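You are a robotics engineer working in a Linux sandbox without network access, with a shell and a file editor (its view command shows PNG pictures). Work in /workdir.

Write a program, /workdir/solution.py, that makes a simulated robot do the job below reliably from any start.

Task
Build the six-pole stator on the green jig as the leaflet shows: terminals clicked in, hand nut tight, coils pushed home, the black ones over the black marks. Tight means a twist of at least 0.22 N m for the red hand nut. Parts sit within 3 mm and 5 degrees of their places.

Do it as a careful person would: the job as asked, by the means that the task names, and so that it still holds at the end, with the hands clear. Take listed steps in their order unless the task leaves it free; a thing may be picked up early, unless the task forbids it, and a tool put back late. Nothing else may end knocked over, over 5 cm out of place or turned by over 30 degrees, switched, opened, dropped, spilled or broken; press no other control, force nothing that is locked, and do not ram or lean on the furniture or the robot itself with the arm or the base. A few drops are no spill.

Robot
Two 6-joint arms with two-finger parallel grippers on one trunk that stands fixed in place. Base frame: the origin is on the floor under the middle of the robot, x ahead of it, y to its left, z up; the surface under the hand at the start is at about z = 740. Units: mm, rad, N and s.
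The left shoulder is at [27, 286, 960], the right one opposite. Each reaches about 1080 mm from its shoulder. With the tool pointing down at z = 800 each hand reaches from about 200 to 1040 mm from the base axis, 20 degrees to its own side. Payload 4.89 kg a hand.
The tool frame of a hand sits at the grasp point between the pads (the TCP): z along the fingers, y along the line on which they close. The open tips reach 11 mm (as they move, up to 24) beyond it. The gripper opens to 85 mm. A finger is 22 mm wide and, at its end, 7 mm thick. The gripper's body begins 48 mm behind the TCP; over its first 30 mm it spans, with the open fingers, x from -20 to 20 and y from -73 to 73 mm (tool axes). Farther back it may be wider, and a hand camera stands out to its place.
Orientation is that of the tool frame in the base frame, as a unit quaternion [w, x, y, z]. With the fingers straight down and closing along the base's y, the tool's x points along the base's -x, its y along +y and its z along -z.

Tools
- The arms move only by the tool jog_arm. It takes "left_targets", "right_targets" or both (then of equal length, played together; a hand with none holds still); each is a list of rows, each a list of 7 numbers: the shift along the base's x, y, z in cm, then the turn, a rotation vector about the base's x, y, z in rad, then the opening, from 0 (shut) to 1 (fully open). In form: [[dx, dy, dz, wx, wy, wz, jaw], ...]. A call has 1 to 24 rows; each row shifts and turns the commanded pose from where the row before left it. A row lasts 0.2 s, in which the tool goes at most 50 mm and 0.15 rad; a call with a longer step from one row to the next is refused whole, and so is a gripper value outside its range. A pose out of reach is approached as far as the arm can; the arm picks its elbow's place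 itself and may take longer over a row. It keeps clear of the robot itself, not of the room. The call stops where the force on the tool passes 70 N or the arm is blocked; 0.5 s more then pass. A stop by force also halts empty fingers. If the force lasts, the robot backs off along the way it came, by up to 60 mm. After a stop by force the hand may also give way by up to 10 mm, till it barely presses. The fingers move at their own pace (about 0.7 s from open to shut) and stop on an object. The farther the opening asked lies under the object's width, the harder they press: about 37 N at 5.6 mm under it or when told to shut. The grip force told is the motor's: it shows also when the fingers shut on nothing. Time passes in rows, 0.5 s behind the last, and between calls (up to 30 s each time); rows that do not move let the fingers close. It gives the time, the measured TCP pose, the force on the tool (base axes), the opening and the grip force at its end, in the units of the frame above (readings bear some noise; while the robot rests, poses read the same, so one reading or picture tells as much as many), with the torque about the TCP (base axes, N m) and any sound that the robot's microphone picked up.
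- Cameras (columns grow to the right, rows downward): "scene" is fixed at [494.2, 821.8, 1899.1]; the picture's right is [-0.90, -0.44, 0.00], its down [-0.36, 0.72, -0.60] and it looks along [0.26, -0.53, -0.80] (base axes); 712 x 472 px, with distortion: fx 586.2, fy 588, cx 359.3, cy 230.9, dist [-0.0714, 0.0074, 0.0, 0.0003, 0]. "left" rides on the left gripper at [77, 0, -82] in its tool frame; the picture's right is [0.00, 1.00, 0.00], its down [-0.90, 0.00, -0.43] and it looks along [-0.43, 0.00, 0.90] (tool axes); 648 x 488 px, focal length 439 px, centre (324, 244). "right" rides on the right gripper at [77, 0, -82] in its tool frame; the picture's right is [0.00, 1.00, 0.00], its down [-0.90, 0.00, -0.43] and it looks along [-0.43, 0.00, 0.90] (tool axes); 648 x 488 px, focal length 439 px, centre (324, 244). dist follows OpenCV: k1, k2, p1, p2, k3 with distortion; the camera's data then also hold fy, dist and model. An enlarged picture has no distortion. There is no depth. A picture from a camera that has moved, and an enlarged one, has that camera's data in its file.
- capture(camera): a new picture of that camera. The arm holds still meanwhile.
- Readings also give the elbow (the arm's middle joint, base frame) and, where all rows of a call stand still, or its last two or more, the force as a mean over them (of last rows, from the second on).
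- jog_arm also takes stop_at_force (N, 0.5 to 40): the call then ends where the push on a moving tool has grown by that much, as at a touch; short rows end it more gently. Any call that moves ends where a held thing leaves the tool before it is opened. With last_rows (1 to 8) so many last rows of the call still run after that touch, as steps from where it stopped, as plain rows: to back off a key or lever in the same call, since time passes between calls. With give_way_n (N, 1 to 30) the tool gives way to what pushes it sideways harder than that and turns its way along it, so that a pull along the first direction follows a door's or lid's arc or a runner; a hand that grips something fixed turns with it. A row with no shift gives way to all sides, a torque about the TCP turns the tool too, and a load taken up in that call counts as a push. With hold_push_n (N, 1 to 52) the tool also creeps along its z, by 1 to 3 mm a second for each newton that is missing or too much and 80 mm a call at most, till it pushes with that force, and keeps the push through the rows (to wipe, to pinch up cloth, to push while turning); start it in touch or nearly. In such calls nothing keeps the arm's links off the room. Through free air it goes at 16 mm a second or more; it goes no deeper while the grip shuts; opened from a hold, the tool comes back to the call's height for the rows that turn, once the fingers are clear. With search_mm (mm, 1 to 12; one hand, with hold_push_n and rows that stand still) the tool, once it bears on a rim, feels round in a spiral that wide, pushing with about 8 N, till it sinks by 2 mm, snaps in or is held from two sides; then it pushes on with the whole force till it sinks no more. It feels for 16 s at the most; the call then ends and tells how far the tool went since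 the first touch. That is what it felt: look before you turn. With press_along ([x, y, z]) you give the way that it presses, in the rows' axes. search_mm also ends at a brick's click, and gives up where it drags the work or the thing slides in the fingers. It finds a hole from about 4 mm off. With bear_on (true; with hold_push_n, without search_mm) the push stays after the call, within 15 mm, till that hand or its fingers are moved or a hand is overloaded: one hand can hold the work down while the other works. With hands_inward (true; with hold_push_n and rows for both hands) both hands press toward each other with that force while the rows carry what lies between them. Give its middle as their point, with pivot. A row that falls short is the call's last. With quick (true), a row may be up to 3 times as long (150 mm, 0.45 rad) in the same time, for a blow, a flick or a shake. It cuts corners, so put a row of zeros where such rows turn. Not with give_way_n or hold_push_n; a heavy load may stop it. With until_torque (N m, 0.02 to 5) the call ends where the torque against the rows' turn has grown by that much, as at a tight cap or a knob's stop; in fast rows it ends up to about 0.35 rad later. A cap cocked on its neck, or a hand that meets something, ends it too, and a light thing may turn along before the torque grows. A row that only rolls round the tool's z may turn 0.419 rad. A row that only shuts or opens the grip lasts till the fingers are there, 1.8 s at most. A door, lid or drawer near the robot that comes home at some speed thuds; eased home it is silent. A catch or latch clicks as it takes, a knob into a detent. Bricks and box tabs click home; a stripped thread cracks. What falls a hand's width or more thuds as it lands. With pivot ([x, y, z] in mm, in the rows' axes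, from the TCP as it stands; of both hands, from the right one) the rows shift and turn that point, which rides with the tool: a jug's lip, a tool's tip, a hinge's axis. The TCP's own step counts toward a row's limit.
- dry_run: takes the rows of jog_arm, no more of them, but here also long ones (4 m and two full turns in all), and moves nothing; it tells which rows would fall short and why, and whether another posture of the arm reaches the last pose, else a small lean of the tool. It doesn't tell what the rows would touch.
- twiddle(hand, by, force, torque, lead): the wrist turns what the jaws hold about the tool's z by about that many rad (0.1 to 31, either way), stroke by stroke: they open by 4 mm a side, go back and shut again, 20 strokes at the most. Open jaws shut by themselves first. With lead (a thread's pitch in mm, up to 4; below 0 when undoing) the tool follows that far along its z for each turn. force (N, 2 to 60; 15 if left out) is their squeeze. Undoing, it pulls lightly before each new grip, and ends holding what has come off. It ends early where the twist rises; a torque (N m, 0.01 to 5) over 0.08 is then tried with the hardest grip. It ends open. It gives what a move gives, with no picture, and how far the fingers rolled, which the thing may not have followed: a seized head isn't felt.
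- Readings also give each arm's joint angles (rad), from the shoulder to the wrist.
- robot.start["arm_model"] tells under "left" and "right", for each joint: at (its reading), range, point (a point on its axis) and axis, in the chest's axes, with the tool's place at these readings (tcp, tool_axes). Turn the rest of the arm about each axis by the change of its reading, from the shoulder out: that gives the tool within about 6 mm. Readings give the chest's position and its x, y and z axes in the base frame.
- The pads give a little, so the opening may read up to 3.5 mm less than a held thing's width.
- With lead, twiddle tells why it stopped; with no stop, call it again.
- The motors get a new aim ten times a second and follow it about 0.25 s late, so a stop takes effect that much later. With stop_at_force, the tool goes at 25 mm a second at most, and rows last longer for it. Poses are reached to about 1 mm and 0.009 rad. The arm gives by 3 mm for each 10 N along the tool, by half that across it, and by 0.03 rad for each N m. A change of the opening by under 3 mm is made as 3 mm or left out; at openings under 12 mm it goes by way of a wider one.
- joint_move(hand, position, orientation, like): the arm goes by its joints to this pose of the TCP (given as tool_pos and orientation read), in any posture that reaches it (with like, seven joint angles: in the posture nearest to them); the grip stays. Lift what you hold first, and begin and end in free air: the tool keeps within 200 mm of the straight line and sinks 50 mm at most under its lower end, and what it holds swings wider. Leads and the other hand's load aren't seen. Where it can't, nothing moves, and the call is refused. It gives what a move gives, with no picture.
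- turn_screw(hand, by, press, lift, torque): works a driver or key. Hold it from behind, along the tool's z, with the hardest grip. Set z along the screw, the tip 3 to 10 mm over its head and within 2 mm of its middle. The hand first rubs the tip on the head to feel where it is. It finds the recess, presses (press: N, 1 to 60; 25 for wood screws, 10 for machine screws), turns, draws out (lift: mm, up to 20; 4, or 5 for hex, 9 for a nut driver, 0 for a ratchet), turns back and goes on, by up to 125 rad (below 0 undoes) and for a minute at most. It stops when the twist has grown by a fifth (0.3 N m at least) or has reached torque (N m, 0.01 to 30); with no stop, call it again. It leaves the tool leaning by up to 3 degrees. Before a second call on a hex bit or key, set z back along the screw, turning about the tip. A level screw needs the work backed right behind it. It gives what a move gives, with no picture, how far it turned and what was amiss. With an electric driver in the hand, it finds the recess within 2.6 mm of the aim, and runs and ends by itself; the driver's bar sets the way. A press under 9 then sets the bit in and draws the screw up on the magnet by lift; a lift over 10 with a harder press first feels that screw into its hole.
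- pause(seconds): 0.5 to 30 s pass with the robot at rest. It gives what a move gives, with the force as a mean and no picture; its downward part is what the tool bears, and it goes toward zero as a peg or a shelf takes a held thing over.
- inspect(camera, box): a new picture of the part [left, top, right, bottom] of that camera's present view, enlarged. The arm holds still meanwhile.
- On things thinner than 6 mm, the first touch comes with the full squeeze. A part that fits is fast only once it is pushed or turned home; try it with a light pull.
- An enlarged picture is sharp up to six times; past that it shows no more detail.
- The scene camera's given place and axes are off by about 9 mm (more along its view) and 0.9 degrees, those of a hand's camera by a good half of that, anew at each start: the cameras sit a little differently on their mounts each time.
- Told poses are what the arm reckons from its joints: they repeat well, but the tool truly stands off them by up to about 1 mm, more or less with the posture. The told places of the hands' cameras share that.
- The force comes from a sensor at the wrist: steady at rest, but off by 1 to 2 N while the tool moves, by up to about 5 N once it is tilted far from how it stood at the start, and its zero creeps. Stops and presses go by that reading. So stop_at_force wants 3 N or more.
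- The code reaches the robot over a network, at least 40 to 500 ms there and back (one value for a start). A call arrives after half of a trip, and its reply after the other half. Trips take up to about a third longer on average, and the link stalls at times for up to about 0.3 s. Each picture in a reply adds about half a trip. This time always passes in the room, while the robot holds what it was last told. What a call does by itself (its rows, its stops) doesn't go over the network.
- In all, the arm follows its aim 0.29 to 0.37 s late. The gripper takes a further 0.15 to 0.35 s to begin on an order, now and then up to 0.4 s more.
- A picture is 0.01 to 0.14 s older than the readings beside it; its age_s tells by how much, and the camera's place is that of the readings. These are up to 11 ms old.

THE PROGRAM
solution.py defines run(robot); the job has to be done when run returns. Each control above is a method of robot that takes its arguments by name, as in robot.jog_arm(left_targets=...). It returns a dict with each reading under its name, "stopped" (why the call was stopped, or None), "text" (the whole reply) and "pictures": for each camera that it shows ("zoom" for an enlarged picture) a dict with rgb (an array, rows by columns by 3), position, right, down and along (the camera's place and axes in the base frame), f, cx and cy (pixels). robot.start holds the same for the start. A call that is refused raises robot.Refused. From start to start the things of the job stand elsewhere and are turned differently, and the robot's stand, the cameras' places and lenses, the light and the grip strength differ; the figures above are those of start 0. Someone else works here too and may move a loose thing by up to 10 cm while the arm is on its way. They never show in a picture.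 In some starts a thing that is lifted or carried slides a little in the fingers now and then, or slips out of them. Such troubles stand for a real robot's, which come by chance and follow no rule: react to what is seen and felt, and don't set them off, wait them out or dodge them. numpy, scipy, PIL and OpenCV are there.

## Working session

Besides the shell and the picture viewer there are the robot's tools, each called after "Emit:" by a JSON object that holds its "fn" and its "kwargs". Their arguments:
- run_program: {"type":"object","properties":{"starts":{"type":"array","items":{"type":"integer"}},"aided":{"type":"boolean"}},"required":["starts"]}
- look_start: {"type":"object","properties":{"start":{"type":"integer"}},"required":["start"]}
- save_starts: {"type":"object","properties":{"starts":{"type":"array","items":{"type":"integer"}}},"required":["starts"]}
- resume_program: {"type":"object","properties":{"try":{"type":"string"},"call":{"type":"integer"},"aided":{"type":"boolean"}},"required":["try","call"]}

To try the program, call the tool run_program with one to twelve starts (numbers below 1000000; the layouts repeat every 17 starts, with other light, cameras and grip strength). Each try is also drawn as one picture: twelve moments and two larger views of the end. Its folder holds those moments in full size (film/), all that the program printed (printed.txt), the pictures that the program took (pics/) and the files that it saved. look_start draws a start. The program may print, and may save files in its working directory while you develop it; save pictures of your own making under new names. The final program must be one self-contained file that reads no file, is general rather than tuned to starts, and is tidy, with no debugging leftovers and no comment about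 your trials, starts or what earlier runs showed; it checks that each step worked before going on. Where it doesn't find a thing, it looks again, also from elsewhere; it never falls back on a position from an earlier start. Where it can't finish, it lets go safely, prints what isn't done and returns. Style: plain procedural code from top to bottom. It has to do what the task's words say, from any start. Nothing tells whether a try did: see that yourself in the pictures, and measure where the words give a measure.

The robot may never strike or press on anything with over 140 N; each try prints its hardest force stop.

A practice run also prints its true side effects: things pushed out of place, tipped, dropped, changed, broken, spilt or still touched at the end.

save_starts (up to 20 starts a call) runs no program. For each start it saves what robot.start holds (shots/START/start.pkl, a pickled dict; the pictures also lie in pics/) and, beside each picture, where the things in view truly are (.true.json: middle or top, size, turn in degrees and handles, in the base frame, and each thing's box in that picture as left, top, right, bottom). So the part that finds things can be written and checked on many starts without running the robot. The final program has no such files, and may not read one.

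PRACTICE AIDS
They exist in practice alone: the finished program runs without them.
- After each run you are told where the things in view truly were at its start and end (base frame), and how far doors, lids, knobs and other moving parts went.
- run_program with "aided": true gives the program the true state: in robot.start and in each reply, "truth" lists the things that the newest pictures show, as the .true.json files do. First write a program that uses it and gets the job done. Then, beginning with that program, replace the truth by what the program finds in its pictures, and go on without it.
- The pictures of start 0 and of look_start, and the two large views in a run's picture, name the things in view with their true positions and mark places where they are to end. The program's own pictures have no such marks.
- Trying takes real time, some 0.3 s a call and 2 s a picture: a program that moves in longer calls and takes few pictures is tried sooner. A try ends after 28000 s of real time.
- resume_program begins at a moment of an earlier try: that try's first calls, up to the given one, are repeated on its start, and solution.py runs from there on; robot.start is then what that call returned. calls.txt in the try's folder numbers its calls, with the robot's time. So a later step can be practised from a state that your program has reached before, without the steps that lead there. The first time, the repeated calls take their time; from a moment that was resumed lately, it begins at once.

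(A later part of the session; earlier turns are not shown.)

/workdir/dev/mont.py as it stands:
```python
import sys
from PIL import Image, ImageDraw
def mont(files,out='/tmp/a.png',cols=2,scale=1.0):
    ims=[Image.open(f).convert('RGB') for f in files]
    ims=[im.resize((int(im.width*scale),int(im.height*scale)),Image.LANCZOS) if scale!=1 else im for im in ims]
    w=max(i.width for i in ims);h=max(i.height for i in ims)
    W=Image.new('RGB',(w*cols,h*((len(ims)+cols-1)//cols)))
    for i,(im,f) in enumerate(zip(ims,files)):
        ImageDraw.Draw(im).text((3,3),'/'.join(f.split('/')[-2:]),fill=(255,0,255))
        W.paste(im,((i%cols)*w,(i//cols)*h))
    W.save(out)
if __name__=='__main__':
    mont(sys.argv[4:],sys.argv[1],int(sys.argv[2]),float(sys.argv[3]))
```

```bash
cd /workdir && grep -n "do_step" runs/010_start0/trace.txt | head -40 | cut -c1-100; sed -n '/do_step <step terminal/,/< do_step/p' runs/010_start0/trace.txt | cut -c1-330 | head -130
```

```text
31:> do_step <step pack [0. 0. 0.]> t=106.0 call=51
66:< do_step True cpu5
67:> do_step <step pack [0. 0. 5.]> t=176.1 call=70
102:< do_step True cpu5
103:> do_step <step pack [0. 0. 9.]> t=215.5 call=88
138:< do_step True cpu4
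139:> do_step <step rivet [ 0. 21. -6.]> t=254.1 call=106
174:< do_step True cpu10
175:> do_step <step rivet [-18. -11.  -6.]> t=299.0 call=124
210:< do_step True cpu3
211:> do_step <step rivet [ 18. -11.  -6.]> t=335.8 call=142
246:< do_step True cpu4
247:> do_step <step plate [ 0.  0. 14.]> t=372.3 call=160
308:< do_step True cpu4
309:> do_step <step terminal [18. 11. 15.]> t=456.0 call=195
359:< do_step True cpu3
360:> do_step <step terminal [-18.  11.  15.]> t=531.2 call=228
413:< do_step True cpu3
414:> do_step <step terminal [ -0. -21.  15.]> t=610.1 call=264
490:< do_step True cpu5
491:> do_step <step collar [ 0.  0. 20.]> t=719.3 call=312
527:< do_step True cpu2
528:> do_step <step nut [ 0.  0. 40.]> t=769.1 call=333
568:< do_step True cpu2
569:> do_step <step black coil [38.  0.  7.]> t=972.4 call=354
611:< do_step True cpu2
612:> do_step <step black coil [-38.   0.   7.]> t=1035.2 call=378
693:< do_step True cpu4
694:> do_step <step copper coil [19. 33.  7.]> t=1145.0 call=425
735:< do_step True cpu2
736:> do_step <step copper coil [-19.  33.   7.]> t=1194.9 call=449
800:< do_step True cpu3
801:> do_step <step copper coil [-19. -33.   7.]> t=1287.6 call=488
839:< do_step True cpu2
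840:> do_step <step copper coil [ 19. -33.   7.]> t=1339.0 call=511
886:< do_step True cpu6
> do_step <step terminal [18. 11. 15.]> t=456.0 call=195
 > examine <terminal [ 706.1 -142.4  745.2] up[ 1. -0.  0.] s0.87 rise0.00> t=456.0 call=195
  fit[examine] terminal v79 share 0.87 moved [-1.21  0.2   0.65] [ 1.  -1.2  0.1]
  fit[examine] terminal v79 share 0.86 moved [-1.21  0.22  0.65] [ 1.3 -1.1  0.3]
  fit[examine] terminal v79 share 0.45 moved [-0.13  0.06  0.49] [ 0.6 -0.2 -0.1]
  fit[examine] terminal v79 share 0.31 moved [0.41 0.54 0.45] [ 1.5 -2.7  1.3]
 < examine <terminal [ 705.7 -142.6  745.3] up[1.   0.03 0.  ] s1.00 rise-0.14> cpu1
 > best_move t=470.3 call=201
 < best_move None cpu0
 > best_handover t=470.3 call=201
 < best_handover (<right w8.8 o21.8 c0.3 tilt2 tool[ 710. -153.  766.] G[20.6  0.  -1.8]>, <None w8.8 oNone c0.0 tilt45 tool[651.  25. 876.] G[ 0.   0.  35.2]>, <left w8.8 o21.8 c0.1 tilt0 tool[832.  82. 831.] G[ 0.   0.  35.2]>) cpu0
 > pick_up <terminal [ 705.7 -142.6  745.3] up[1.   0.03 0.  ] s1.00 rise-0.14> <right w8.8 o21.8 c0.3 tilt2 tool[ 710. -153.  766.] G[20.6  0.  -1.8]> t=470.3 call=201
  fit[pick_up] terminal v80 share 0.85 moved [-0.07 -0.36  0.06] [ 0.   0.  -0.4]
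  #204 jog_arm right {'stop_at_force': 5.0} pos[709.4, -153.8, 765.6] F[0.6, -0.7, -1.0] M[0.13, 0.1, 0.02] open 22.1 g0.0 stop=None 
  #205 jog_arm right {} pos[709.4, -153.8, 765.5] F[0.7, -0.6, -0.9] M[0.12, 0.12, 0.02] open 8.8 g37.1 stop=None 
 < pick_up True cpu0
 > hand_over terminal <right w8.8 o21.8 c0.3 tilt2 tool[ 710. -153.  766.] G[20.6  0.  -1.8]> <None w8.8 oNone c0.0 tilt45 tool[651.  25. 876.] G[ 0.   0.  35.2]> <left w8.8 o21.8 c0.1 tilt0 tool[832.  82. 831.] G[ 0.   0.  35.2]> t=483.7 call=206
  > true_grip <right w8.8 o21.8 c0.3 tilt2 tool[ 710. -153.  766.] G[20.6  0.  -1.8]> terminal t=487.2 call=207
   fit[held_pose] terminal v81 share 0.86 moved [-0.01 -0.07  0.1 ] [ 0.  -0.4  0.4]
  < true_grip [20.47 -0.01 -1.82] r[ -0.4 -90.    0.4] cpu0
  #210 jog_arm left {} pos[650.1, 66.9, 917.2] F[-3.3, 1.1, 0.1] M[-0.15, -0.34, 0.37] open 21.1 g0.1 stop=None 
  fit[hand_over] terminal v82 share 0.91 moved [ 0.17 -0.08  1.14] [-0.  -0.  -0.1]
  fit[hand_over] terminal v82 share 0.91 moved [-0.14  0.71  0.62] [ 0. -0. -0.]
  fit[hand_over] terminal v83 share 0.91 moved [-0.14  0.08  0.42] [ 0.2 -0.1  0. ]
  fit[hand_over] terminal v83 share 0.91 moved [0.15 0.08 0.42] [ 0.2 -0.1  0. ]
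  #215 jog_arm left {'stop_at_force': 5.0} pos[649.2, 25.6, 876.1] F[-3.3, 1.1, -0.5] M[-0.2, -0.33, 0.37] open 21.1 g0.0 stop=None 
  #216 jog_arm left {} pos[649.3, 25.6, 876.2] F[-2.8, 1.0, -0.3] M[-0.18, -0.3, 0.43] open 8.8 g36.7 stop=None 
  #217 jog_arm right {} pos[649.5, -16.0, 863.6] F[0.4, -0.5, -0.8] M[0.12, 0.06, 0.03] open 18.4 g0.1 stop=None 
 < hand_over True cpu0
 > slide_in <step terminal [18. 11. 15.]> <left w8.8 o21.8 c0.1 tilt0 tool[832.  82. 831.] G[ 0.   0.  35.2]> t=506.8 call=218
  > line_up <step terminal [18. 11. 15.]> <left w8.8 o21.8 c0.1 tilt0 tool[832.  82. 831.] G[ 0.   0.  35.2]> t=506.8 call=218
   > true_grip <left w8.8 o21.8 c0.1 tilt0 tool[832.  82. 831.] G[ 0.   0.  35.2]> terminal t=519.1 call=221
    fit[held_pose] terminal v84 share 0.91 moved [ 0.11 -0.11 -0.91] [0.9 1.6 0. ]
   < true_grip [-1.32 -0.01 36.08] r[  0.  178.1   0.1] cpu0
   #223 jog_arm left {'stop_at_force': 6.0} pos[830.0, 81.9, 840.4] F[0.0, 0.0, -0.2] M[-0.01, 0.0, 0.02] open 8.8 g37.0 stop=None 
   fit[held_pose] terminal v85 share 0.81 moved [-0.29  0.01 -0.23] [0.3 1.2 0. ]
   fit[seat_in] plate v85 share 0.92 moved [-0.58  0.14  0.77] [ 0. -0. -0.]
  < line_up [829.5   83.34 832.74] r[ 45.8 171.   -0.6] cpu0
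  #225 jog_arm left {'stop_at_force': 26.0} pos[828.8, 82.1, 831.5] F[-2.3, 1.1, 14.4] M[-0.02, 0.1, 0.01] open 8.8 g36.7 stop=None heard: snap
 < slide_in True cpu0
 > finish <step terminal [18. 11. 15.]> <left w8.8 o21.8 c0.1 tilt0 tool[832.  82. 831.] G[ 0.   0.  35.2]> t=527.7 call=225
  #226 jog_arm left {} pos[828.8, 82.1, 830.5] F[0.0, 0.4, -0.5] M[-0.07, -0.01, 0.03] open 21.6 g0.0 stop=None 
  > seated_gap left <step terminal [18. 11. 15.]> t=531.2 call=227
   fit[seat_in] plate v86 share 0.92 moved [-1.01  0.41  0.85] [ 0.  -0.  -0.2]
   fit[seated_gap] terminal v86 share 0.95 moved [-0.09 -0.02  0.06] [ 0.1 -0.1  0.1]
   fit[seated_gap] terminal v86 share 0.95 moved [-0.09 -0.02  0.06] [ 0.1 -0.1  0.1]
   fit[seated_gap] terminal v86 share 0.94 moved [-0.06 -0.08 -0.75] [-0.1 -0.3  0. ]
   fit[seated_gap] terminal v86 share 0.53 moved [-0.07 -0.03 -0.18] [ 0.2 -0.1  0. ]
  < seated_gap 0.06 cpu0
 < finish True cpu0
< do_step True cpu3
> do_step <step terminal [-18.  11.  15.]> t=531.2 call=228
 > examine <terminal [ 799.5 -120.4  745.2] up[ 1. -0.  0.] s0.82 rise0.00> t=531.2 call=228
  fit[examine] terminal v89 share 0.76 moved [ 1.02 -0.24 -0.86] [1.4 0.2 0.4]
  fit[examine] terminal v89 share 0.77 moved [ 1.03 -0.27 -0.83] [1.4 0.3 0.1]
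  fit[examine] terminal v89 share 0.35 moved [-0.35 -0.05  0.  ] [-0.5 -2.  -0.1]
  fit[examine] terminal v89 share 0.38 moved [-0.28  0.18  0.89] [-1.2  1.4  0.1]
 < examine <terminal [ 799.4 -120.5  745.3] up[1.   0.02 0.  ] s1.00 rise0.01> cpu2
 > best_move t=545.2 call=234
 < best_move None cpu0
 > best_handover t=545.2 call=234
 < best_handover (<right w8.8 o21.8 c0.2 tilt1 tool[ 808. -113.  766.] G[20.6  0.  -1.8]>, <None w8.8 oNone c0.0 tilt45 tool[651.  25. 876.] G[ 0.   0.  35.2]>, <left w8.8 o21.8 c0.1 tilt0 tool[832. 119. 831.] G[ 0.   0.  35.2]>) cpu0
 > pick_up <terminal [ 799.4 -120.5  745.3] up[1.   0.02 0.  ] s1.00 rise0.01> <right w8.8 o21.8 c0.2 tilt1 tool[ 808. -113.  766.] G[20.6  0.  -1.8]> t=545.2 call=234
  fit[pick_up] terminal v90 share 0.81 moved [0.04 0.27 0.04] [ 0.  -0.  -0.4]
  #237 jog_arm right {'stop_at_force': 5.0} pos[807.2, -113.8, 765.7] F[0.6, -0.5, -1.0] M[0.07, 0.09, 0.0] open 21.6 g0.1 stop=None 
  #238 jog_arm right {} pos[807.2, -113.8, 765.7] F[0.6, -0.6, -1.0] M[0.09, 0.09, 0.01] open 8.8 g36.9 stop=None 
 < pick_up True cpu0
 > hand_over terminal <right w8.8 o21.8 c0.2 tilt1 tool[ 808. -113.  766.] G[20.6  0.  -1.8]> <None w8.8 oNone c0.0 tilt45 tool[651.  25. 876.] G[ 0.   0.  35.2]> <left w8.8 o21.8 c0.1 tilt0 tool[832. 119. 831.] G[ 0.   0.  35.2]> t=559.1 call=239
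  > true_grip <right w8.8 o21.8 c0.2 tilt1 tool[ 808. -113.  766.] G[20.6  0.  -1.8]> terminal t=566.0 call=241
   fit[held_pose] terminal v91 share 0.87 moved [-0.06  0.16  0.07] [ 0.1  0.1 -0.1]
  < true_grip [20.66  0.07 -1.93] r[  0.1 -90.1  -0.1] cpu0
  #244 jog_arm left {} pos[651.5, 67.6, 918.5] F[-3.4, 1.3, -0.7] M[-0.24, -0.33, 0.38] open 21.6 g0.0 stop=None 
  fit[hand_over] terminal v92 share 0.90 moved [-0.1   0.07  0.95] [-0. -0. -0.]
  fit[hand_over] terminal v92 share 0.90 moved [0.2  0.34 0.81] [ 0. -0. -0.]
  fit[hand_over] terminal v93 share 0.93 moved [ 0.05 -0.18  0.4 ] [ 0.2 -0.1 -0. ]
  fit[hand_over] terminal v93 share 0.93 moved [0.05 0.09 0.22] [ 0.2 -0.1 -0. ]
  #249 jog_arm left {'stop_at_force': 5.0} pos[651.7, 25.3, 875.6] F[-2.8, 0.8, -0.2] M[-0.13, -0.29, 0.34] open 21.6 g0.1 stop=None 
  #250 jog_arm left {} pos[651.6, 25.3, 875.6] F[-3.5, 1.1, -0.3] M[-0.18, -0.3, 0.36] open 8.8 g37.1 stop=None 
  #251 jog_arm right {} pos[651.0, -16.5, 862.8] F[0.7, -0.6, -1.1] M[0.15, 0.09, 0.03] open 18.4 g0.1 stop=None 
 < hand_over True cpu0
 > slide_in <step terminal [-18.  11.  15.]> <left w8.8 o21.8 c0.1 tilt0 tool[832. 119. 831.] G[ 0.   0.  35.2]> t=585.6 call=252
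  > line_up <step terminal [-18.  11.  15.]> <left w8.8 o21.8 c0.1 tilt0 tool[832. 119. 831.] G[ 0.   0.  35.2]> t=585.6 call=252
   > true_grip <left w8.8 o21.8 c0.1 tilt0 tool[832. 119. 831.] G[ 0.   0.  35.2]> terminal t=596.6 call=255
    fit[held_pose] terminal v94 share 0.92 moved [-0.24 -0.23 -0.93] [-1.4  1.9  0. ]
   < true_grip [-1.13 -0.08 36.11] r[  0.  177.7   0.4] cpu0
   #257 jog_arm left {'stop_at_force': 6.0} pos[830.6, 117.3, 840.8] F[0.1, 0.2, -0.5] M[-0.05, 0.01, 0.02] open 8.8 g36.5 stop=None 
   fit[held_pose] terminal v95 share 0.88 moved [ 0.21  0.07 -0.32] [-0.4  0.2  0. ]
   fit[seat_in] plate v95 share 0.93 moved [-1.03  0.41  0.83] [ 0.  -0.  -0.1]
   #259 jog_arm left {'stop_at_force': 6.0} pos[828.5, 117.6, 841.0] F[0.5, 0.1, -0.6] M[-0.02, 0.07, 0.01] open 8.8 g37.0 stop=None 
   fit[held_pose] terminal v96 share 0.83 moved [ 0.08  0.02 -0.15] [-0.3  0.   0. ]
   fit[seat_in] plate v96 share 0.91 moved [-0.86  0.31  0.79] [ 0.  -0.  -0.1]
  < line_up [829.47 118.42 833.05] r[-45.8 171.5   2.3] cpu0
  #261 jog_arm left {'stop_at_force': 26.0} pos[828.9, 117.6, 831.3] F[-2.8, 2.5, 14.5] M[0.06, 0.18, 0.04] open 8.8 g37.0 stop=None heard: snap
 < slide_in True cpu0
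 > finish <step terminal [-18.  11.  15.]> <left w8.8 o21.8 c0.1 tilt0 tool[832. 119. 831.] G[ 0.   0.  35.2]> t=606.6 call=261
  #262 jog_arm left {} pos[828.9, 117.6, 831.3] F[0.8, -0.1, -0.5] M[0.01, 0.11, 0.03] open 21.6 g0.2 stop=None 
  > seated_gap left <step terminal [-18.  11.  15.]> t=610.1 call=263
   fit[seat_in] plate v97 share 0.92 moved [-0.74 -0.26  0.85] [ 0.  -0.   1.3]
   fit[seated_gap] terminal v97 share 0.93 moved [-0.05 -0.06  0.2 ] [ 0.1 -0.3 -0.1]
   fit[seated_gap] terminal v97 share 0.93 moved [-0.05 -0.06  0.2 ] [ 0.1 -0.3 -0.1]
   fit[seated_gap] terminal v97 share 0.91 moved [-0.02 -0.06 -0.57] [ 0.2 -0.5 -0.1]
   fit[seated_gap] terminal v97 share 0.49 moved [-0.   -0.07 -0.25] [-0.  -0.2  0. ]
  < seated_gap 0.20 cpu0
 < finish True cpu0
< do_step True cpu3
> do_step <step terminal [ -0. -21.  15.]> t=610.1 call=264
 > examine <terminal [937.1  50.9 745.3] up[ 1. -0. -0.] s0.74 rise0.00> t=610.1 call=264
  fit[examine] terminal v100 share 0.83 moved [ 0.7   0.35 -1.39] [0.1 0.1 0.1]
  fit[examine] terminal v100 share 0.66 moved [ 0.33 -1.15 -0.79] [1.1 1.1 6.6]
  fit[examine] terminal v100 share 0.38 moved [-1.12 -0.12  1.53] [ 0.5 -0.1  0.4]
  fit[examine] terminal v100 share 0.27 moved [-0.09  0.38  0.66] [-0.4 -2.1  2.5]
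 < examine <terminal [936.9  50.5 745.3] up[ 1. -0.  0.] s1.00 rise0.36> cpu2
 > best_move t=618.2 call=269
 < best_move None cpu0
 > best_handover t=618.2 call=269
 < best_handover None cpu0
 > best_shift t=618.2 call=269
  > best_move t=618.2 call=269
  < best_move (<left w8.8 o21.8 c1.3 tilt15 tool[935.  50. 768.] G[-22.5   0.    7.6]>, <left w8.8 o21.8 c1.0 tilt15 tool[609.  12. 769.] G[-22.5   0.    7.6]>) cpu1
 < best_shift (<left w8.8 o21.8 c1.3 tilt15 tool[935.  50. 768.] G[-22.5   0.    7.6]>, <left w8.8 o21.8 c1.0 tilt15 tool[609.  12. 769.] G[-22.5   0.    7.6]>) cpu1
 > pick_up <terminal [936.9  50.5 745.3] up[ 1. -0.  0.] s1.00 rise0.36> <left w8.8 o21.8 c1.3 tilt15 tool[935.  50. 768.] G[-22.5   0.    7.6]> t=618.2 call=269
  fit[pick_up] terminal v101 share 0.91 moved [-0.21 -0.14  0.12] [0.  0.  0.1]
  #272 jog_arm left {'stop_at_force': 5.0} pos[933.8, 49.6, 767.3] F[0.1, 0.8, -0.4] M[-0.12, -0.01, -0.02] open 21.1 g0.1 stop=None 
  #273 jog_arm left {} pos[933.8, 49.6, 767.4] F[0.1, 0.7, -0.5] M[-0.1, -0.01, -0.01] open 8.8 g37.0 stop=None 
 < pick_up True cpu0
 > set_down terminal <left w8.8 o21.8 c1.0 tilt15 tool[609.  12. 769.] G[-22.5   0.    7.6]> t=631.7 call=274
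  > true_grip <left w8.8 o21.8 c1.0 tilt15 tool[609.  12. 769.] G[-22.5   0.    7.6]> terminal t=636.0 call=275
   fit[held_pose] terminal v102 share 0.85 moved [-0.11  0.07  0.98] [ 0.7  1.1 -0.5]
  < true_grip [-21.66   0.09   7.27] r[-0.4 73.7 -0.4] cpu0
  #277 jog_arm left {'stop_at_force': 4.0} pos[608.5, 10.5, 767.1] F[-0.1, 0.9, 2.6] M[-0.14, -0.04, 0.0] open 8.8 g37.4 stop=None 
```

```bash
cd /workdir && grep -n -i "heard" runs/010_start0/trace.txt | cut -c1-260; sed -n '528,612p' runs/010_start0/trace.txt | cut -c1-300
```

```text
347:  #225 jog_arm left {'stop_at_force': 26.0} pos[828.8, 82.1, 831.5] F[-2.3, 1.1, 14.4] M[-0.02, 0.1, 0.01] open 8.8 g36.7 stop=None heard: snap
401:  #261 jog_arm left {'stop_at_force': 26.0} pos[828.9, 117.6, 831.3] F[-2.8, 2.5, 14.5] M[0.06, 0.18, 0.04] open 8.8 g37.0 stop=None heard: snap
478:  #309 jog_arm left {'stop_at_force': 26.0} pos[798.1, 99.4, 830.2] F[-2.0, 2.1, 15.1] M[-0.01, 0.23, 0.02] open 8.8 g37.4 stop=None heard: snap
> do_step <step nut [ 0.  0. 40.]> t=769.1 call=333
 > examine <nut [ 645.5 -112.7  751.2] up[-0. -0.  1.] s0.82 rise0.00> t=769.1 call=333
  fit[examine] nut v122 share 0.95 moved [-0.16  0.11  0.59] [-0.1  0.1 -0. ]
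  fit[examine] nut v122 share 0.63 moved [-0.77  0.16  0.93] [-0.1 -0.2 -0.1]
  fit[examine] nut v122 share 0.94 moved [-1.42 -0.22  1.5 ] [ 0.  -0.1 -5.6]
  fit[examine] nut v122 share 0.50 moved [-1.39  0.4   1.48] [-0.2  0.1  3.6]
 < examine <nut [ 645.2 -112.7  751.4] up[0. 0. 1.] s1.00 rise0.58> cpu1
 > best_move t=776.8 call=338
 < best_move (<left w35.4 o48.4 c0.1 tilt0 tool[ 645. -113.  774.] G[ 0.   0.  33.2]>, <left w35.4 o48.4 c0.0 tilt0 tool[821. 101. 866.] G[ 0.   0.  33.2]>) cpu0
 > pick_up <nut [ 645.2 -112.7  751.4] up[0. 0. 1.] s1.00 rise0.58> <left w35.4 o48.4 c0.1 tilt0 tool[ 645. -113.  774.] G[ 0.   0.  33.2]> t=776.8 call=338
  fit[pick_up] nut v123 share 0.96 moved [-0.05 -0.06 -0.43] [ 0.  0. -0.]
  #341 jog_arm left {'stop_at_force': 5.0} pos[644.5, -114.0, 774.1] F[0.7, -0.2, 0.5] M[0.04, 0.1, 0.02] open 48.0 g0.0 stop=None 
  #342 jog_arm left {} pos[644.5, -114.0, 774.2] F[0.4, -0.1, 0.4] M[0.01, 0.07, 0.02] open 31.9 g36.4 stop=None 
 < pick_up True cpu0
 > slide_in <step nut [ 0.  0. 40.]> <left w35.4 o48.4 c0.0 tilt0 tool[821. 101. 866.] G[ 0.   0.  33.2]> t=789.4 call=343
  > line_up <step nut [ 0.  0. 40.]> <left w35.4 o48.4 c0.0 tilt0 tool[821. 101. 866.] G[ 0.   0.  33.2]> t=789.4 call=343
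   > true_grip <left w35.4 o48.4 c0.0 tilt0 tool[821. 101. 866.] G[ 0.   0.  33.2]> nut t=792.9 call=344
    fit[held_pose] nut v124 share 0.93 moved [ 0.02 -0.07 -0.33] [-0.   0.3  0.2]
   < true_grip [-0.16  0.16 33.55] r[ 90.1 155.4   0. ] cpu0
   #346 jog_arm left {'stop_at_force': 6.0} pos[820.4, 99.8, 871.3] F[0.2, -0.1, -0.1] M[-0.01, 0.03, 0.02] open 31.9 g36.4 stop=None 
   fit[held_pose] nut v125 share 0.93 moved [-0.   -0.01 -0.01] [-0.  0. -0.]
   fit[seat_in] jig v125 share 1.00 moved [ 0.17  0.01 -0.02] [ 0. -0.  0.]
  < line_up [820.94 100.89 854.23] r[ 46.6 173.5   0.2] cpu0
  #348 jog_arm left {'stop_at_force': 4.0} pos[819.9, 100.0, 861.8] F[0.6, 0.0, 0.0] M[-0.01, 0.09, 0.01] open 31.9 g36.6 stop=stopped in row 9 (left hand): the force on the tool changed by as much as was asked; the commanded pose now lies on the row's line, as far along as the tool got stopped in r
 < slide_in True cpu0
 > finish <step nut [ 0.  0. 40.]> <left w35.4 o48.4 c0.0 tilt0 tool[821. 101. 866.] G[ 0.   0.  33.2]> t=798.7 call=348
  > tighten <left w35.4 o48.4 c0.0 tilt0 tool[821. 101. 866.] G[ 0.   0.  33.2]> t=798.7 call=348
   #349 twiddle left {'hand': 'left', 'by': 31, 'force': 15, 'torque': 0.3, 'lead': 1.25} pos[820.0, 99.9, 858.6] F[0.1, 0.2, -0.3] M[-0.06, 0.02, 0.03] open 48.0 g0.0 stop=None fingers rolled: 17.977 | strokes: 7
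   #350 twiddle left {'hand': 'left', 'by': 31, 'force': 15, 'torque': 0.3, 'lead': 1.25} pos[820.2, 99.6, 856.8] F[0.2, 0.5, -0.2] M[-0.09, 0.03, 0.02] open 48.0 g0.0 stop=None fingers rolled: 15.708 | strokes: 6
   #351 twiddle left {'hand': 'left', 'by': 31, 'force': 15, 'torque': 0.3, 'lead': 1.25} pos[820.1, 99.4, 855.7] F[0.4, 0.0, -0.5] M[0.0, 0.06, 0.0] open 48.0 g0.0 stop=the twist at the wrist rose to the torque asked for fingers rolled: 4.538 | strokes: 4 | stopped: the twist at the wrist rose to t
  < tighten True cpu0
  #352 jog_arm left {} pos[820.1, 99.4, 855.7] F[0.5, 0.0, -0.3] M[-0.01, 0.08, 0.01] open 48.0 g0.1 stop=None 
  > seated_gap left <step nut [ 0.  0. 40.]> t=972.4 call=353
   fit[seat_in] jig v126 share 1.00 moved [ 0.06 -0.22  0.03] [-0.  0. -0.]
   fit[seated_gap] nut v126 share 0.97 moved [-0.07  0.07 -0.19] [ 0.  -0.1 -2.1]
   fit[seated_gap] nut v126 share 0.97 moved [-0.08  0.07 -0.17] [ 0.  -0.1  1.8]
   fit[seated_gap] nut v126 share 0.97 moved [ 0.21 -0.11 -0.07] [ 0.1  0.  -2.1]
   fit[seated_gap] nut v126 share 0.97 moved [ 0.19 -0.11 -1.54] [0.1 0.1 1.8]
  < seated_gap -0.19 cpu1
 < finish True cpu1
< do_step True cpu2
> do_step <step black coil [38.  0.  7.]> t=972.4 call=354
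 > examine <black coil [ 719.5 -258.8  755.3] up[ 0. -0.  1.] s0.80 rise0.00> t=972.4 call=354
  fit[examine] black coil v129 share 0.94 moved [-1.49  0.29  1.66] [ 0.1  0.3 -0. ]
  fit[examine] black coil v129 share 0.64 moved [ 1.13 -0.37 -1.27] [ 0.6  2.2 -0.8]
  fit[examine] black coil v129 share 0.35 moved [-0.1  -0.05 -0.14] [ 0.6  1.7 -0.9]
  fit[examine] black coil v129 share 0.38 moved [-0.29 -0.24  0.15] [-0.2 -0.1 -3. ]
 < examine <black coil [ 719.3 -258.8  755.4] up[ 0. -0.  1.] s1.00 rise-0.07> cpu1
 > best_move t=985.0 call=360
 < best_move (<right w26.9 o39.9 c0.3 tilt0 tool[ 719. -259.  775.] G[ 0.   0.  19.9]>, <right w26.9 o39.9 c0.7 tilt0 tool[821.  56. 808.] G[ 0.   0.  19.9]>) cpu0
 > pick_up <black coil [ 719.3 -258.8  755.4] up[ 0. -0.  1.] s1.00 rise-0.07> <right w26.9 o39.9 c0.3 tilt0 tool[ 719. -259.  775.] G[ 0.   0.  19.9]> t=985.0 call=360
  fit[pick_up] black coil v130 share 0.97 moved [-0.13  0.    0.09] [ 0.  -0.   0.1]
  #363 jog_arm right {'stop_at_force': 5.0} pos[719.3, -258.8, 775.6] F[0.3, -1.3, -0.7] M[0.2, 0.06, -0.01] open 40.4 g0.0 stop=None 
  #364 jog_arm right {} pos[719.3, -258.8, 775.9] F[0.5, -1.3, -0.5] M[0.19, 0.11, -0.01] open 26.8 g37.0 stop=None 
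 < pick_up True cpu0
 > slide_in <step black coil [38.  0.  7.]> <right w26.9 o39.9 c0.7 tilt0 tool[821.  56. 808.] G[ 0.   0.  19.9]> t=999.9 call=365
  > line_up <step black coil [38.  0.  7.]> <right w26.9 o39.9 c0.7 tilt0 tool[821.  56. 808.] G[ 0.   0.  19.9]> t=999.9 call=365
   > true_grip <right w26.9 o39.9 c0.7 tilt0 tool[821.  56. 808.] G[ 0.   0.  19.9]> black coil t=1003.4 call=366
    fit[held_pose] black coil v131 share 0.57 moved [ 0.07 -0.65 -0.23] [-2.7 -0.1 -0.1]
    fit[held_pose] black coil v131 share 0.96 moved [ 0.06 -2.99  3.32] [ 0.  -0.1 -0. ]
    fit[held_pose] black coil v131 share 0.96 moved [ 0.06  0.2  -0.66] [ 0.1 -0.1 -0. ]
    fit[held_pose] black coil v131 share 0.64 moved [ 0.02 -1.16  2.08] [ 1.7 -0.3 -0.1]
    fit[held_pose] black coil v131 share 0.96 moved [ 0.07 -0.76 -0.66] [-5.9 -0.1 -0. ]
   < true_grip [ 0.85  0.01 20.56] r[   0.  -180.    -0.2] cpu0
   #368 jog_arm right {'stop_at_force': 6.0} pos[820.2, 33.5, 808.5] F[1.1, -1.0, -0.9] M[0.17, 0.16, 0.01] open 26.8 g36.9 stop=None 
   fit[held_pose] black coil v132 share 0.96 moved [ 0.01 -0.02  0.04] [-0.  0.  0.]
   fit[seat_in] pack v132 share 0.95 moved [0.04 0.18 0.08] [-0.   0.  -0.3]
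  < line_up [820.88  63.87 808.39] r[ 126.9 -127.5   -0.1] cpu1
  #370 jog_arm right {'stop_at_force': 8.0} pos[819.7, 56.6, 807.5] F[0.6, -1.8, -1.2] M[0.27, 0.09, 0.0] open 26.8 g37.1 stop=None 
 < slide_in True cpu1
 > finish <step black coil [38.  0.  7.]> <right w26.9 o39.9 c0.7 tilt0 tool[821.  56. 808.] G[ 0.   0.  19.9]> t=1014.2 call=370
  #371 jog_arm right {} pos[819.8, 56.6, 807.5] F[0.5, -1.7, -1.1] M[0.25, 0.07, 0.0] open 39.6 g0.1 stop=None 
  > press_home <step black coil [38.  0.  7.]> 7.00 t=1017.5 call=372
   #375 jog_arm left {'stop_at_force': 32.0} pos[820.9, 41.2, 808.1] F[1.2, -17.6, -1.4] M[-0.32, 0.01, 0.0] open 16.3 g0.1 stop=None 
  < press_home left cpu0
  > seated_gap left <step black coil [38.  0.  7.]> t=1035.2 call=377
   fit[seat_in] pack v133 share 0.97 moved [-0.26  0.07  0.35] [-0.  -0.  -0.3]
   fit[seated_gap] black coil v133 share 0.75 moved [ 0.15  0.01 -0.09] [0.3 0.1 0.4]
   fit[seated_gap] black coil v133 share 0.85 moved [ 0.03 -0.02 -0.13] [0.3 0.1 0.5]
   fit[seated_gap] black coil v133 share 0.61 moved [-0.07 -0.03  0.02] [0.4 0.2 0.3]
   fit[seated_gap] black coil v133 share 0.49 moved [ 0.11  0.17 -0.04] [-0.1 -0.   0.4]
  < seated_gap 0.02 cpu0
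 < finish True cpu0
< do_step True cpu2
> do_step <step black coil [-38.   0.   7.]> t=1035.2 call=378
```

```bash
cd /workdir && sed -n '31,66p;139,174p;247,308p' runs/010_start0/trace.txt | grep -v "fit\[examine" | cut -c1-260; grep -n "stop_at_force': 32" runs/010_start0/trace.txt | cut -c1-240
```

```text
> do_step <step pack [0. 0. 0.]> t=106.0 call=51
 > examine <pack [820.7 430.8 757.2] up[ 0. -0.  1.] s0.95 rise0.00> t=106.0 call=51
 < examine <pack [821.  431.  757.2] up[-0. -0.  1.] s1.00 rise-0.21> cpu4
 > best_move t=143.4 call=57
 < best_move (<left w64.6 o77.6 c0.2 tilt0 tool[821. 431. 772.] G[ 0.   0.  17.6]>, <left w64.6 o77.6 c0.0 tilt0 tool[821. 101. 800.] G[ 0.   0.  17.6]>) cpu0
 > pick_up <pack [821.  431.  757.2] up[-0. -0.  1.] s1.00 rise-0.21> <left w64.6 o77.6 c0.2 tilt0 tool[821. 431. 772.] G[ 0.   0.  17.6]> t=143.4 call=57
  fit[pick_up] pack v26 share 0.92 moved [ 0.13 -0.16  0.22] [ 0.  -0.1  0. ]
  #60 jog_arm left {'stop_at_force': 5.0} pos[820.0, 430.6, 772.5] F[-0.1, -0.2, 0.6] M[0.01, 0.0, 0.03] open 78.5 g0.1 stop=None 
  #61 jog_arm left {} pos[820.1, 430.6, 772.8] F[0.0, -0.1, 0.4] M[-0.02, 0.01, 0.02] open 64.3 g36.5 stop=None 
 < pick_up True cpu0
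 > slide_in <step pack [0. 0. 0.]> <left w64.6 o77.6 c0.0 tilt0 tool[821. 101. 800.] G[ 0.   0.  17.6]> t=159.4 call=62
  > line_up <step pack [0. 0. 0.]> <left w64.6 o77.6 c0.0 tilt0 tool[821. 101. 800.] G[ 0.   0.  17.6]> t=159.4 call=62
   > true_grip <left w64.6 o77.6 c0.0 tilt0 tool[821. 101. 800.] G[ 0.   0.  17.6]> pack t=163.1 call=63
    fit[held_pose] pack v27 share 0.93 moved [ 0.5  -0.2  -0.44] [ 0.3  0.1 -0.1]
   < true_grip [-0.3  -0.52 18.03] r[-90.  155.5  -0.2] cpu0
   #65 jog_arm left {'stop_at_force': 6.0} pos[820.3, 100.4, 822.8] F[0.1, 0.0, -1.4] M[0.0, 0.01, 0.03] open 64.3 g36.0 stop=None 
   fit[held_pose] pack v28 share 0.90 moved [-0.06  0.05  0.05] [0.1 0.  0. ]
   fit[seat_in] jig v28 share 0.91 moved [-0.04  0.01 -0.02] [-0. -0.  0.]
  < line_up [820.5  101.11 798.85] r[ 46.3 173.7  -0.6] cpu0
  #67 jog_arm left {'stop_at_force': 8.0} pos[819.5, 99.8, 799.9] F[-0.2, -0.2, -0.9] M[0.01, -0.05, 0.01] open 64.3 g36.6 stop=None 
 < slide_in True cpu0
 > finish <step pack [0. 0. 0.]> <left w64.6 o77.6 c0.0 tilt0 tool[821. 101. 800.] G[ 0.   0.  17.6]> t=173.0 call=67
  #68 jog_arm left {} pos[819.5, 99.8, 799.9] F[-0.4, -0.1, 0.1] M[0.01, -0.06, 0.0] open 77.5 g0.1 stop=None 
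  > seated_gap left <step pack [0. 0. 0.]> t=176.1 call=69
   fit[seat_in] jig v29 share 0.93 moved [-0.2   0.15  0.04] [-0. -0. -0.]
   fit[seated_gap] pack v29 share 0.93 moved [-0.38 -0.28  0.03] [ 0.  -0.   0.4]
   fit[seated_gap] pack v29 share 0.93 moved [-0.19  0.06  0.04] [ 0.  -0.   0.4]
   fit[seated_gap] pack v29 share 0.93 moved [ 0.14 -0.13 -1.34] [0.1 0.  0.4]
   fit[seated_gap] pack v29 share 0.35 moved [ 0.15 -0.13  0.09] [0.1 0.1 0.4]
  < seated_gap 0.04 cpu1
 < finish True cpu1
< do_step True cpu5
> do_step <step rivet [ 0. 21. -6.]> t=254.1 call=106
 > examine <rivet [986.2  37.7 752.7] up[0. 0. 1.] s0.91 rise0.00> t=254.1 call=106
 < examine <rivet [985.8  37.4 752.9] up[0. 0. 1.] s1.00 rise0.16> cpu3
 > best_move t=263.1 call=111
 < best_move (<left w9.4 o22.4 c2.2 tilt30 tool[973.  45. 779.] G[-15.2   0.   38.3]>, <left w9.4 o15.4 c3.9 tilt30 tool[850. 114. 822.] G[-15.2   0.   38.3]>) cpu5
 > pick_up <rivet [985.8  37.4 752.9] up[0. 0. 1.] s1.00 rise0.16> <left w9.4 o22.4 c2.2 tilt30 tool[973.  45. 779.] G[-15.2   0.   38.3]> t=263.1 call=111
  fit[pick_up] rivet v47 share 0.94 moved [-0.1  -0.09 -0.03] [-0. -0.  0.]
  #114 jog_arm left {'stop_at_force': 5.0} pos[972.1, 44.2, 779.4] F[-1.2, 1.5, -0.9] M[-0.22, -0.2, -0.02] open 22.3 g0.0 stop=None 
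  #115 jog_arm left {} pos[972.1, 44.2, 779.4] F[-1.4, 1.5, -1.0] M[-0.23, -0.24, -0.01] open 9.2 g37.0 stop=None 
 < pick_up True cpu0
 > slide_in <step rivet [ 0. 21. -6.]> <left w9.4 o15.4 c3.9 tilt30 tool[850. 114. 822.] G[-15.2   0.   38.3]> t=282.6 call=116
  > line_up <step rivet [ 0. 21. -6.]> <left w9.4 o15.4 c3.9 tilt30 tool[850. 114. 822.] G[-15.2   0.   38.3]> t=282.6 call=116
   > true_grip <left w9.4 o15.4 c3.9 tilt30 tool[850. 114. 822.] G[-15.2   0.   38.3]> rivet t=288.1 call=117
    fit[held_pose] rivet v48 share 0.99 moved [-0.11  0.18 -0.34] [-0.4  0.7  0.2]
   < true_grip [-14.63  -0.08  38.81] r[  0.4 150.7   0.5] cpu0
   #119 jog_arm left {'stop_at_force': 6.0} pos[849.0, 112.7, 836.3] F[-1.4, 0.2, 0.9] M[-0.01, -0.21, 0.14] open 9.2 g36.6 stop=None 
   fit[held_pose] rivet v49 share 0.99 moved [-0.17 -0.32 -0.15] [-0.1  0.1 -0. ]
   fit[seat_in] pack v49 share 0.97 moved [-0.55 -0.09 -0.16] [ 0.  -0.   0.1]
  < line_up [848.99 113.79 813.54] r[139.6  80.4 -36. ] cpu0
  #121 jog_arm left {'stop_at_force': 8.0} pos[848.4, 113.4, 822.7] F[-1.4, 0.1, 0.5] M[-0.01, -0.19, 0.13] open 9.2 g36.9 stop=None 
 < slide_in True cpu0
 > finish <step rivet [ 0. 21. -6.]> <left w9.4 o15.4 c3.9 tilt30 tool[850. 114. 822.] G[-15.2   0.   38.3]> t=295.9 call=121
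  #122 jog_arm left {} pos[848.4, 113.4, 822.7] F[-1.3, 0.2, 0.6] M[-0.02, -0.18, 0.13] open 14.8 g0.0 stop=None 
  > seated_gap left <step rivet [ 0. 21. -6.]> t=299.0 call=123
   fit[seat_in] pack v50 share 0.96 moved [-0.52  0.14  0.  ] [ 0.  -0.   0.1]
   fit[seated_gap] rivet v50 share 1.00 moved [ 0.04  0.02 -0.04] [-0.2  0.2 -0. ]
   fit[seated_gap] rivet v50 share 1.00 moved [ 0.04  0.02 -0.04] [-0.2  0.2 -0. ]
   fit[seated_gap] rivet v50 share 0.38 moved [ 0.01 -0.   -0.14] [ 0.  0. -0.]
   fit[seated_gap] rivet v50 share 0.37 moved [ 0.02  0.   -0.24] [0.  0.1 0. ]
  < seated_gap -0.04 cpu1
 < finish True cpu1
< do_step True cpu10
> do_step <step plate [ 0.  0. 14.]> t=372.3 call=160
 > examine <plate [ 855.8 -259.2  758. ] up[ 0. -0.  1.] s0.86 rise0.00> t=372.3 call=160
 < examine <plate [ 855.7 -259.3  757.9] up[-0. -0.  1.] s1.00 rise0.01> cpu1
 > best_move t=386.3 call=166
 < best_move None cpu0
 > best_handover t=386.3 call=166
 < best_handover None cpu0
 > best_shift t=386.3 call=166
  > best_move t=386.3 call=166
  < best_move (<right w55.0 o68.0 c0.2 tilt0 tool[ 856. -259.  776.] G[ 0.   0.  21.2]>, <right w55.0 o68.0 c0.0 tilt0 tool[611.  11. 763.] G[ 0.   0.  21.2]>) cpu0
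 < best_shift (<right w55.0 o68.0 c0.2 tilt0 tool[ 856. -259.  776.] G[ 0.   0.  21.2]>, <right w55.0 o68.0 c0.0 tilt0 tool[611.  11. 763.] G[ 0.   0.  21.2]>) cpu0
 > pick_up <plate [ 855.7 -259.3  757.9] up[-0. -0.  1.] s1.00 rise0.01> <right w55.0 o68.0 c0.2 tilt0 tool[ 856. -259.  776.] G[ 0.   0.  21.2]> t=386.3 call=166
  fit[pick_up] plate v68 share 0.93 moved [-0.18  0.43  0.57] [-0.  -0.  -2.8]
  #169 jog_arm right {'stop_at_force': 5.0} pos[854.8, -259.9, 776.8] F[0.5, -0.3, -0.5] M[0.02, 0.07, 0.01] open 68.0 g0.1 stop=None 
  #170 jog_arm right {} pos[854.8, -259.9, 776.9] F[0.7, -0.4, -0.6] M[0.04, 0.09, 0.01] open 55.2 g36.5 stop=None 
 < pick_up True cpu0
 > set_down plate <right w55.0 o68.0 c0.0 tilt0 tool[611.  11. 763.] G[ 0.   0.  21.2]> t=400.2 call=171
  > true_grip <right w55.0 o68.0 c0.0 tilt0 tool[611.  11. 763.] G[ 0.   0.  21.2]> plate t=405.3 call=172
   fit[held_pose] plate v69 share 0.92 moved [-0.22 -0.1  -0.66] [-0.   0.2 -0.1]
  < true_grip [ 0.16  0.02 21.87] r[ -0.1 179.8  -0.2] cpu0
  #174 jog_arm right {'stop_at_force': 4.0} pos[610.5, 10.3, 763.2] F[0.7, -0.4, -0.2] M[0.03, 0.02, 0.03] open 55.2 g36.3 stop=None 
  #175 jog_arm right {} pos[610.3, 10.3, 761.9] F[0.6, -0.3, -0.8] M[0.03, 0.06, 0.02] open 68.4 g0.1 stop=None 
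 < set_down True cpu0
 > examine <plate [611.   10.8 744.7] up[0. 0. 1.] s1.00 rise0.00> t=412.9 call=176
 < examine <plate [611.4  11.7 743.9] up[ 0. -0.  1.] s1.00 rise0.10> cpu1
 > best_move t=426.3 call=182
 < best_move (<left w55.0 o68.0 c0.0 tilt0 tool[611.  12. 762.] G[ 0.   0.  21.2]>, <left w55.0 o68.0 c1.3 tilt0 tool[821. 101. 816.] G[ 0.   0.  21.2]>) cpu0
 > pick_up <plate [611.4  11.7 743.9] up[ 0. -0.  1.] s1.00 rise0.10> <left w55.0 o68.0 c0.0 tilt0 tool[611.  12. 762.] G[ 0.   0.  21.2]> t=426.3 call=182
  fit[pick_up] plate v73 share 0.92 moved [-0.62  0.03  0.73] [ 0.  -0.1 -0.1]
  #185 jog_arm left {'stop_at_force': 5.0} pos[610.5, 10.3, 763.3] F[-0.1, -0.4, 0.3] M[0.04, -0.03, 0.02] open 68.0 g0.0 stop=None 
  #186 jog_arm left {} pos[610.5, 10.4, 762.6] F[0.2, 0.0, 0.1] M[-0.01, 0.03, 0.01] open 55.2 g36.6 stop=None 
 < pick_up True cpu0
 > slide_in <step plate [ 0.  0. 14.]> <left w55.0 o68.0 c1.3 tilt0 tool[821. 101. 816.] G[ 0.   0.  21.2]> t=439.6 call=187
  > line_up <step plate [ 0.  0. 14.]> <left w55.0 o68.0 c1.3 tilt0 tool[821. 101. 816.] G[ 0.   0.  21.2]> t=439.6 call=187
   > true_grip <left w55.0 o68.0 c1.3 tilt0 tool[821. 101. 816.] G[ 0.   0.  21.2]> plate t=445.0 call=188
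    fit[held_pose] plate v74 share 0.90 moved [ 0.41  0.42 -0.01] [ 0.   0.1 -0.1]
   < true_grip [ 0.42 -0.44 21.22] r[ -68.8 -166.3   -0.1] cpu0
   #190 jog_arm left {'stop_at_force': 6.0} pos[820.2, 99.1, 824.4] F[0.4, 0.1, -0.6] M[-0.05, 0.06, 0.02] open 55.2 g36.3 stop=None 
   fit[held_pose] plate v75 share 0.87 moved [0.01 0.02 0.03] [ 0.  0. -0.]
   fit[seat_in] jig v75 share 0.91 moved [0.03 0.14 0.13] [-0. -0. -0.]
  < line_up [820.57 100.54 816.02] r[166.2  69.1   0.1] cpu0
  #192 jog_arm left {'stop_at_force': 6.0} pos[819.7, 99.7, 816.3] F[-0.8, 0.6, 4.3] M[-0.02, 0.1, 0.01] open 55.2 g37.0 stop=None 
 < slide_in True cpu0
 > finish <step plate [ 0.  0. 14.]> <left w55.0 o68.0 c1.3 tilt0 tool[821. 101. 816.] G[ 0.   0.  21.2]> t=452.9 call=192
  #193 jog_arm left {} pos[820.0, 100.0, 814.3] F[0.4, 0.0, 0.3] M[-0.01, 0.05, 0.04] open 68.4 g0.0 stop=None 
  > seated_gap left <step plate [ 0.  0. 14.]> t=456.0 call=194
   fit[seat_in] jig v76 share 0.95 moved [-0.09  0.18  0.2 ] [-0. -0. -0.]
   fit[seated_gap] plate v76 share 0.90 moved [0.14 0.25 0.46] [-0.1  0.   0.1]
   fit[seated_gap] plate v76 share 0.90 moved [0.14 0.25 0.46] [-0.1  0.   0.1]
   fit[seated_gap] plate v76 share 0.90 moved [-0.1   0.02 -0.85] [ 0.  -0.1  0.1]
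   fit[seated_gap] plate v76 share 0.31 moved [0.14 0.19 1.  ] [-0.3  0.6  0.2]
  < seated_gap 0.46 cpu0
 < finish True cpu0
< do_step True cpu4
601:   #375 jog_arm left {'stop_at_force': 32.0} pos[820.9, 41.2, 808.1] F[1.2, -17.6, -1.4] M[-0.32, 0.01, 0.0] open 16.3 g0.1 stop=None 
683:   #422 jog_arm left {'stop_at_force': 32.0} pos[820.1, 158.7, 808.6] F[-1.8, 19.1, 0.7] M[0.31, 0.06, -0.12] open 15.6 g0.3 stop=None 
725:   #446 jog_arm left {'stop_at_force': 32.0} pos[870.9, 71.7, 808.9] F[21.4, -12.4, -3.8] M[-0.17, -0.43, 0.02] open 15.6 g0.4 stop=None 
790:   #485 jog_arm left {'stop_at_force': 32.0} pos[870.7, 129.2, 808.0] F[16.9, 7.5, -1.1] M[0.11, -0.26, -0.03] open 15.6 g0.1 stop=None 
829:   #508 jog_arm left {'stop_at_force': 32.0} pos[769.2, 129.2, 808.4] F[-21.9, 12.1, 6.5] M[0.15, 0.21, -0.01] open 15.6 g0.9 stop=None 
876:   #555 jog_arm left {'stop_at_force': 32.0} pos[769.4, 69.7, 808.4] F[-19.9, -10.0, 4.2] M[-0.06, 0.12, 0.12] open 15.6 g0.5 stop=None 
```

```bash
cd /workdir && ls -l --time-style=full-iso runs/010_start0/ | head; ls -l --time-style=full-iso runs/009_start0/ | head -8; ls runs/010_start0/ov | wc -l; ls runs/010_start0/pics | wc -l; du -sh runs/010_start0; df -h /workdir | tail -1; cd runs/010_start0/ov; python3 /workdir/dev/mont.py /tmp/m.png 4 0.5 085.jpg 086.jpg 125.jpg 126.jpg 132.jpg 133.jpg $(ls | tail -2)
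```

```text
total 1552
-rw-r--r-- 1 agent agent   11239 1970-01-01 00:00:00.000000000 +0000 calls.txt
drwxr-xr-x 2 agent agent    4096 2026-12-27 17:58:07.541162842 +0000 film
-rw-r--r-- 1 agent agent 1370261 1970-01-01 00:00:00.000000000 +0000 film.png
drwxr-xr-x 2 agent agent    4096 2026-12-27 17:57:41.693162842 +0000 ov
drwxr-xr-x 2 agent agent   20480 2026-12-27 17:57:41.634915208 +0000 pics
-rw-r--r-- 1 agent agent     596 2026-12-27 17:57:41.893162842 +0000 printed.txt
-rw-r--r-- 1 agent agent   79374 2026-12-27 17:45:24.709393690 +0000 solution.py
drwxr-xr-x 2 agent agent    4096 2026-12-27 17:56:50.917162842 +0000 st
-rw-r--r-- 1 agent agent   75498 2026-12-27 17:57:41.893162842 +0000 trace.txt
total 1012
-rw-r--r-- 1 agent agent    188 1970-01-01 00:00:00.000000000 +0000 calls.txt
drwxr-xr-x 2 agent agent   4096 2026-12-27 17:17:23.165162842 +0000 film
-rw-r--r-- 1 agent agent 971427 1970-01-01 00:00:00.000000000 +0000 film.png
drwxr-xr-x 2 agent agent   4096 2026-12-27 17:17:19.553162842 +0000 pics
-rw-r--r-- 1 agent agent   3562 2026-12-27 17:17:18.081162842 +0000 printed.txt
-rw-r--r-- 1 agent agent  44613 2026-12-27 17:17:09.339840872 +0000 solution.py
140
396
81M	runs/010_start0
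/dev/vda        252G  2.2G   80G   3% /
```

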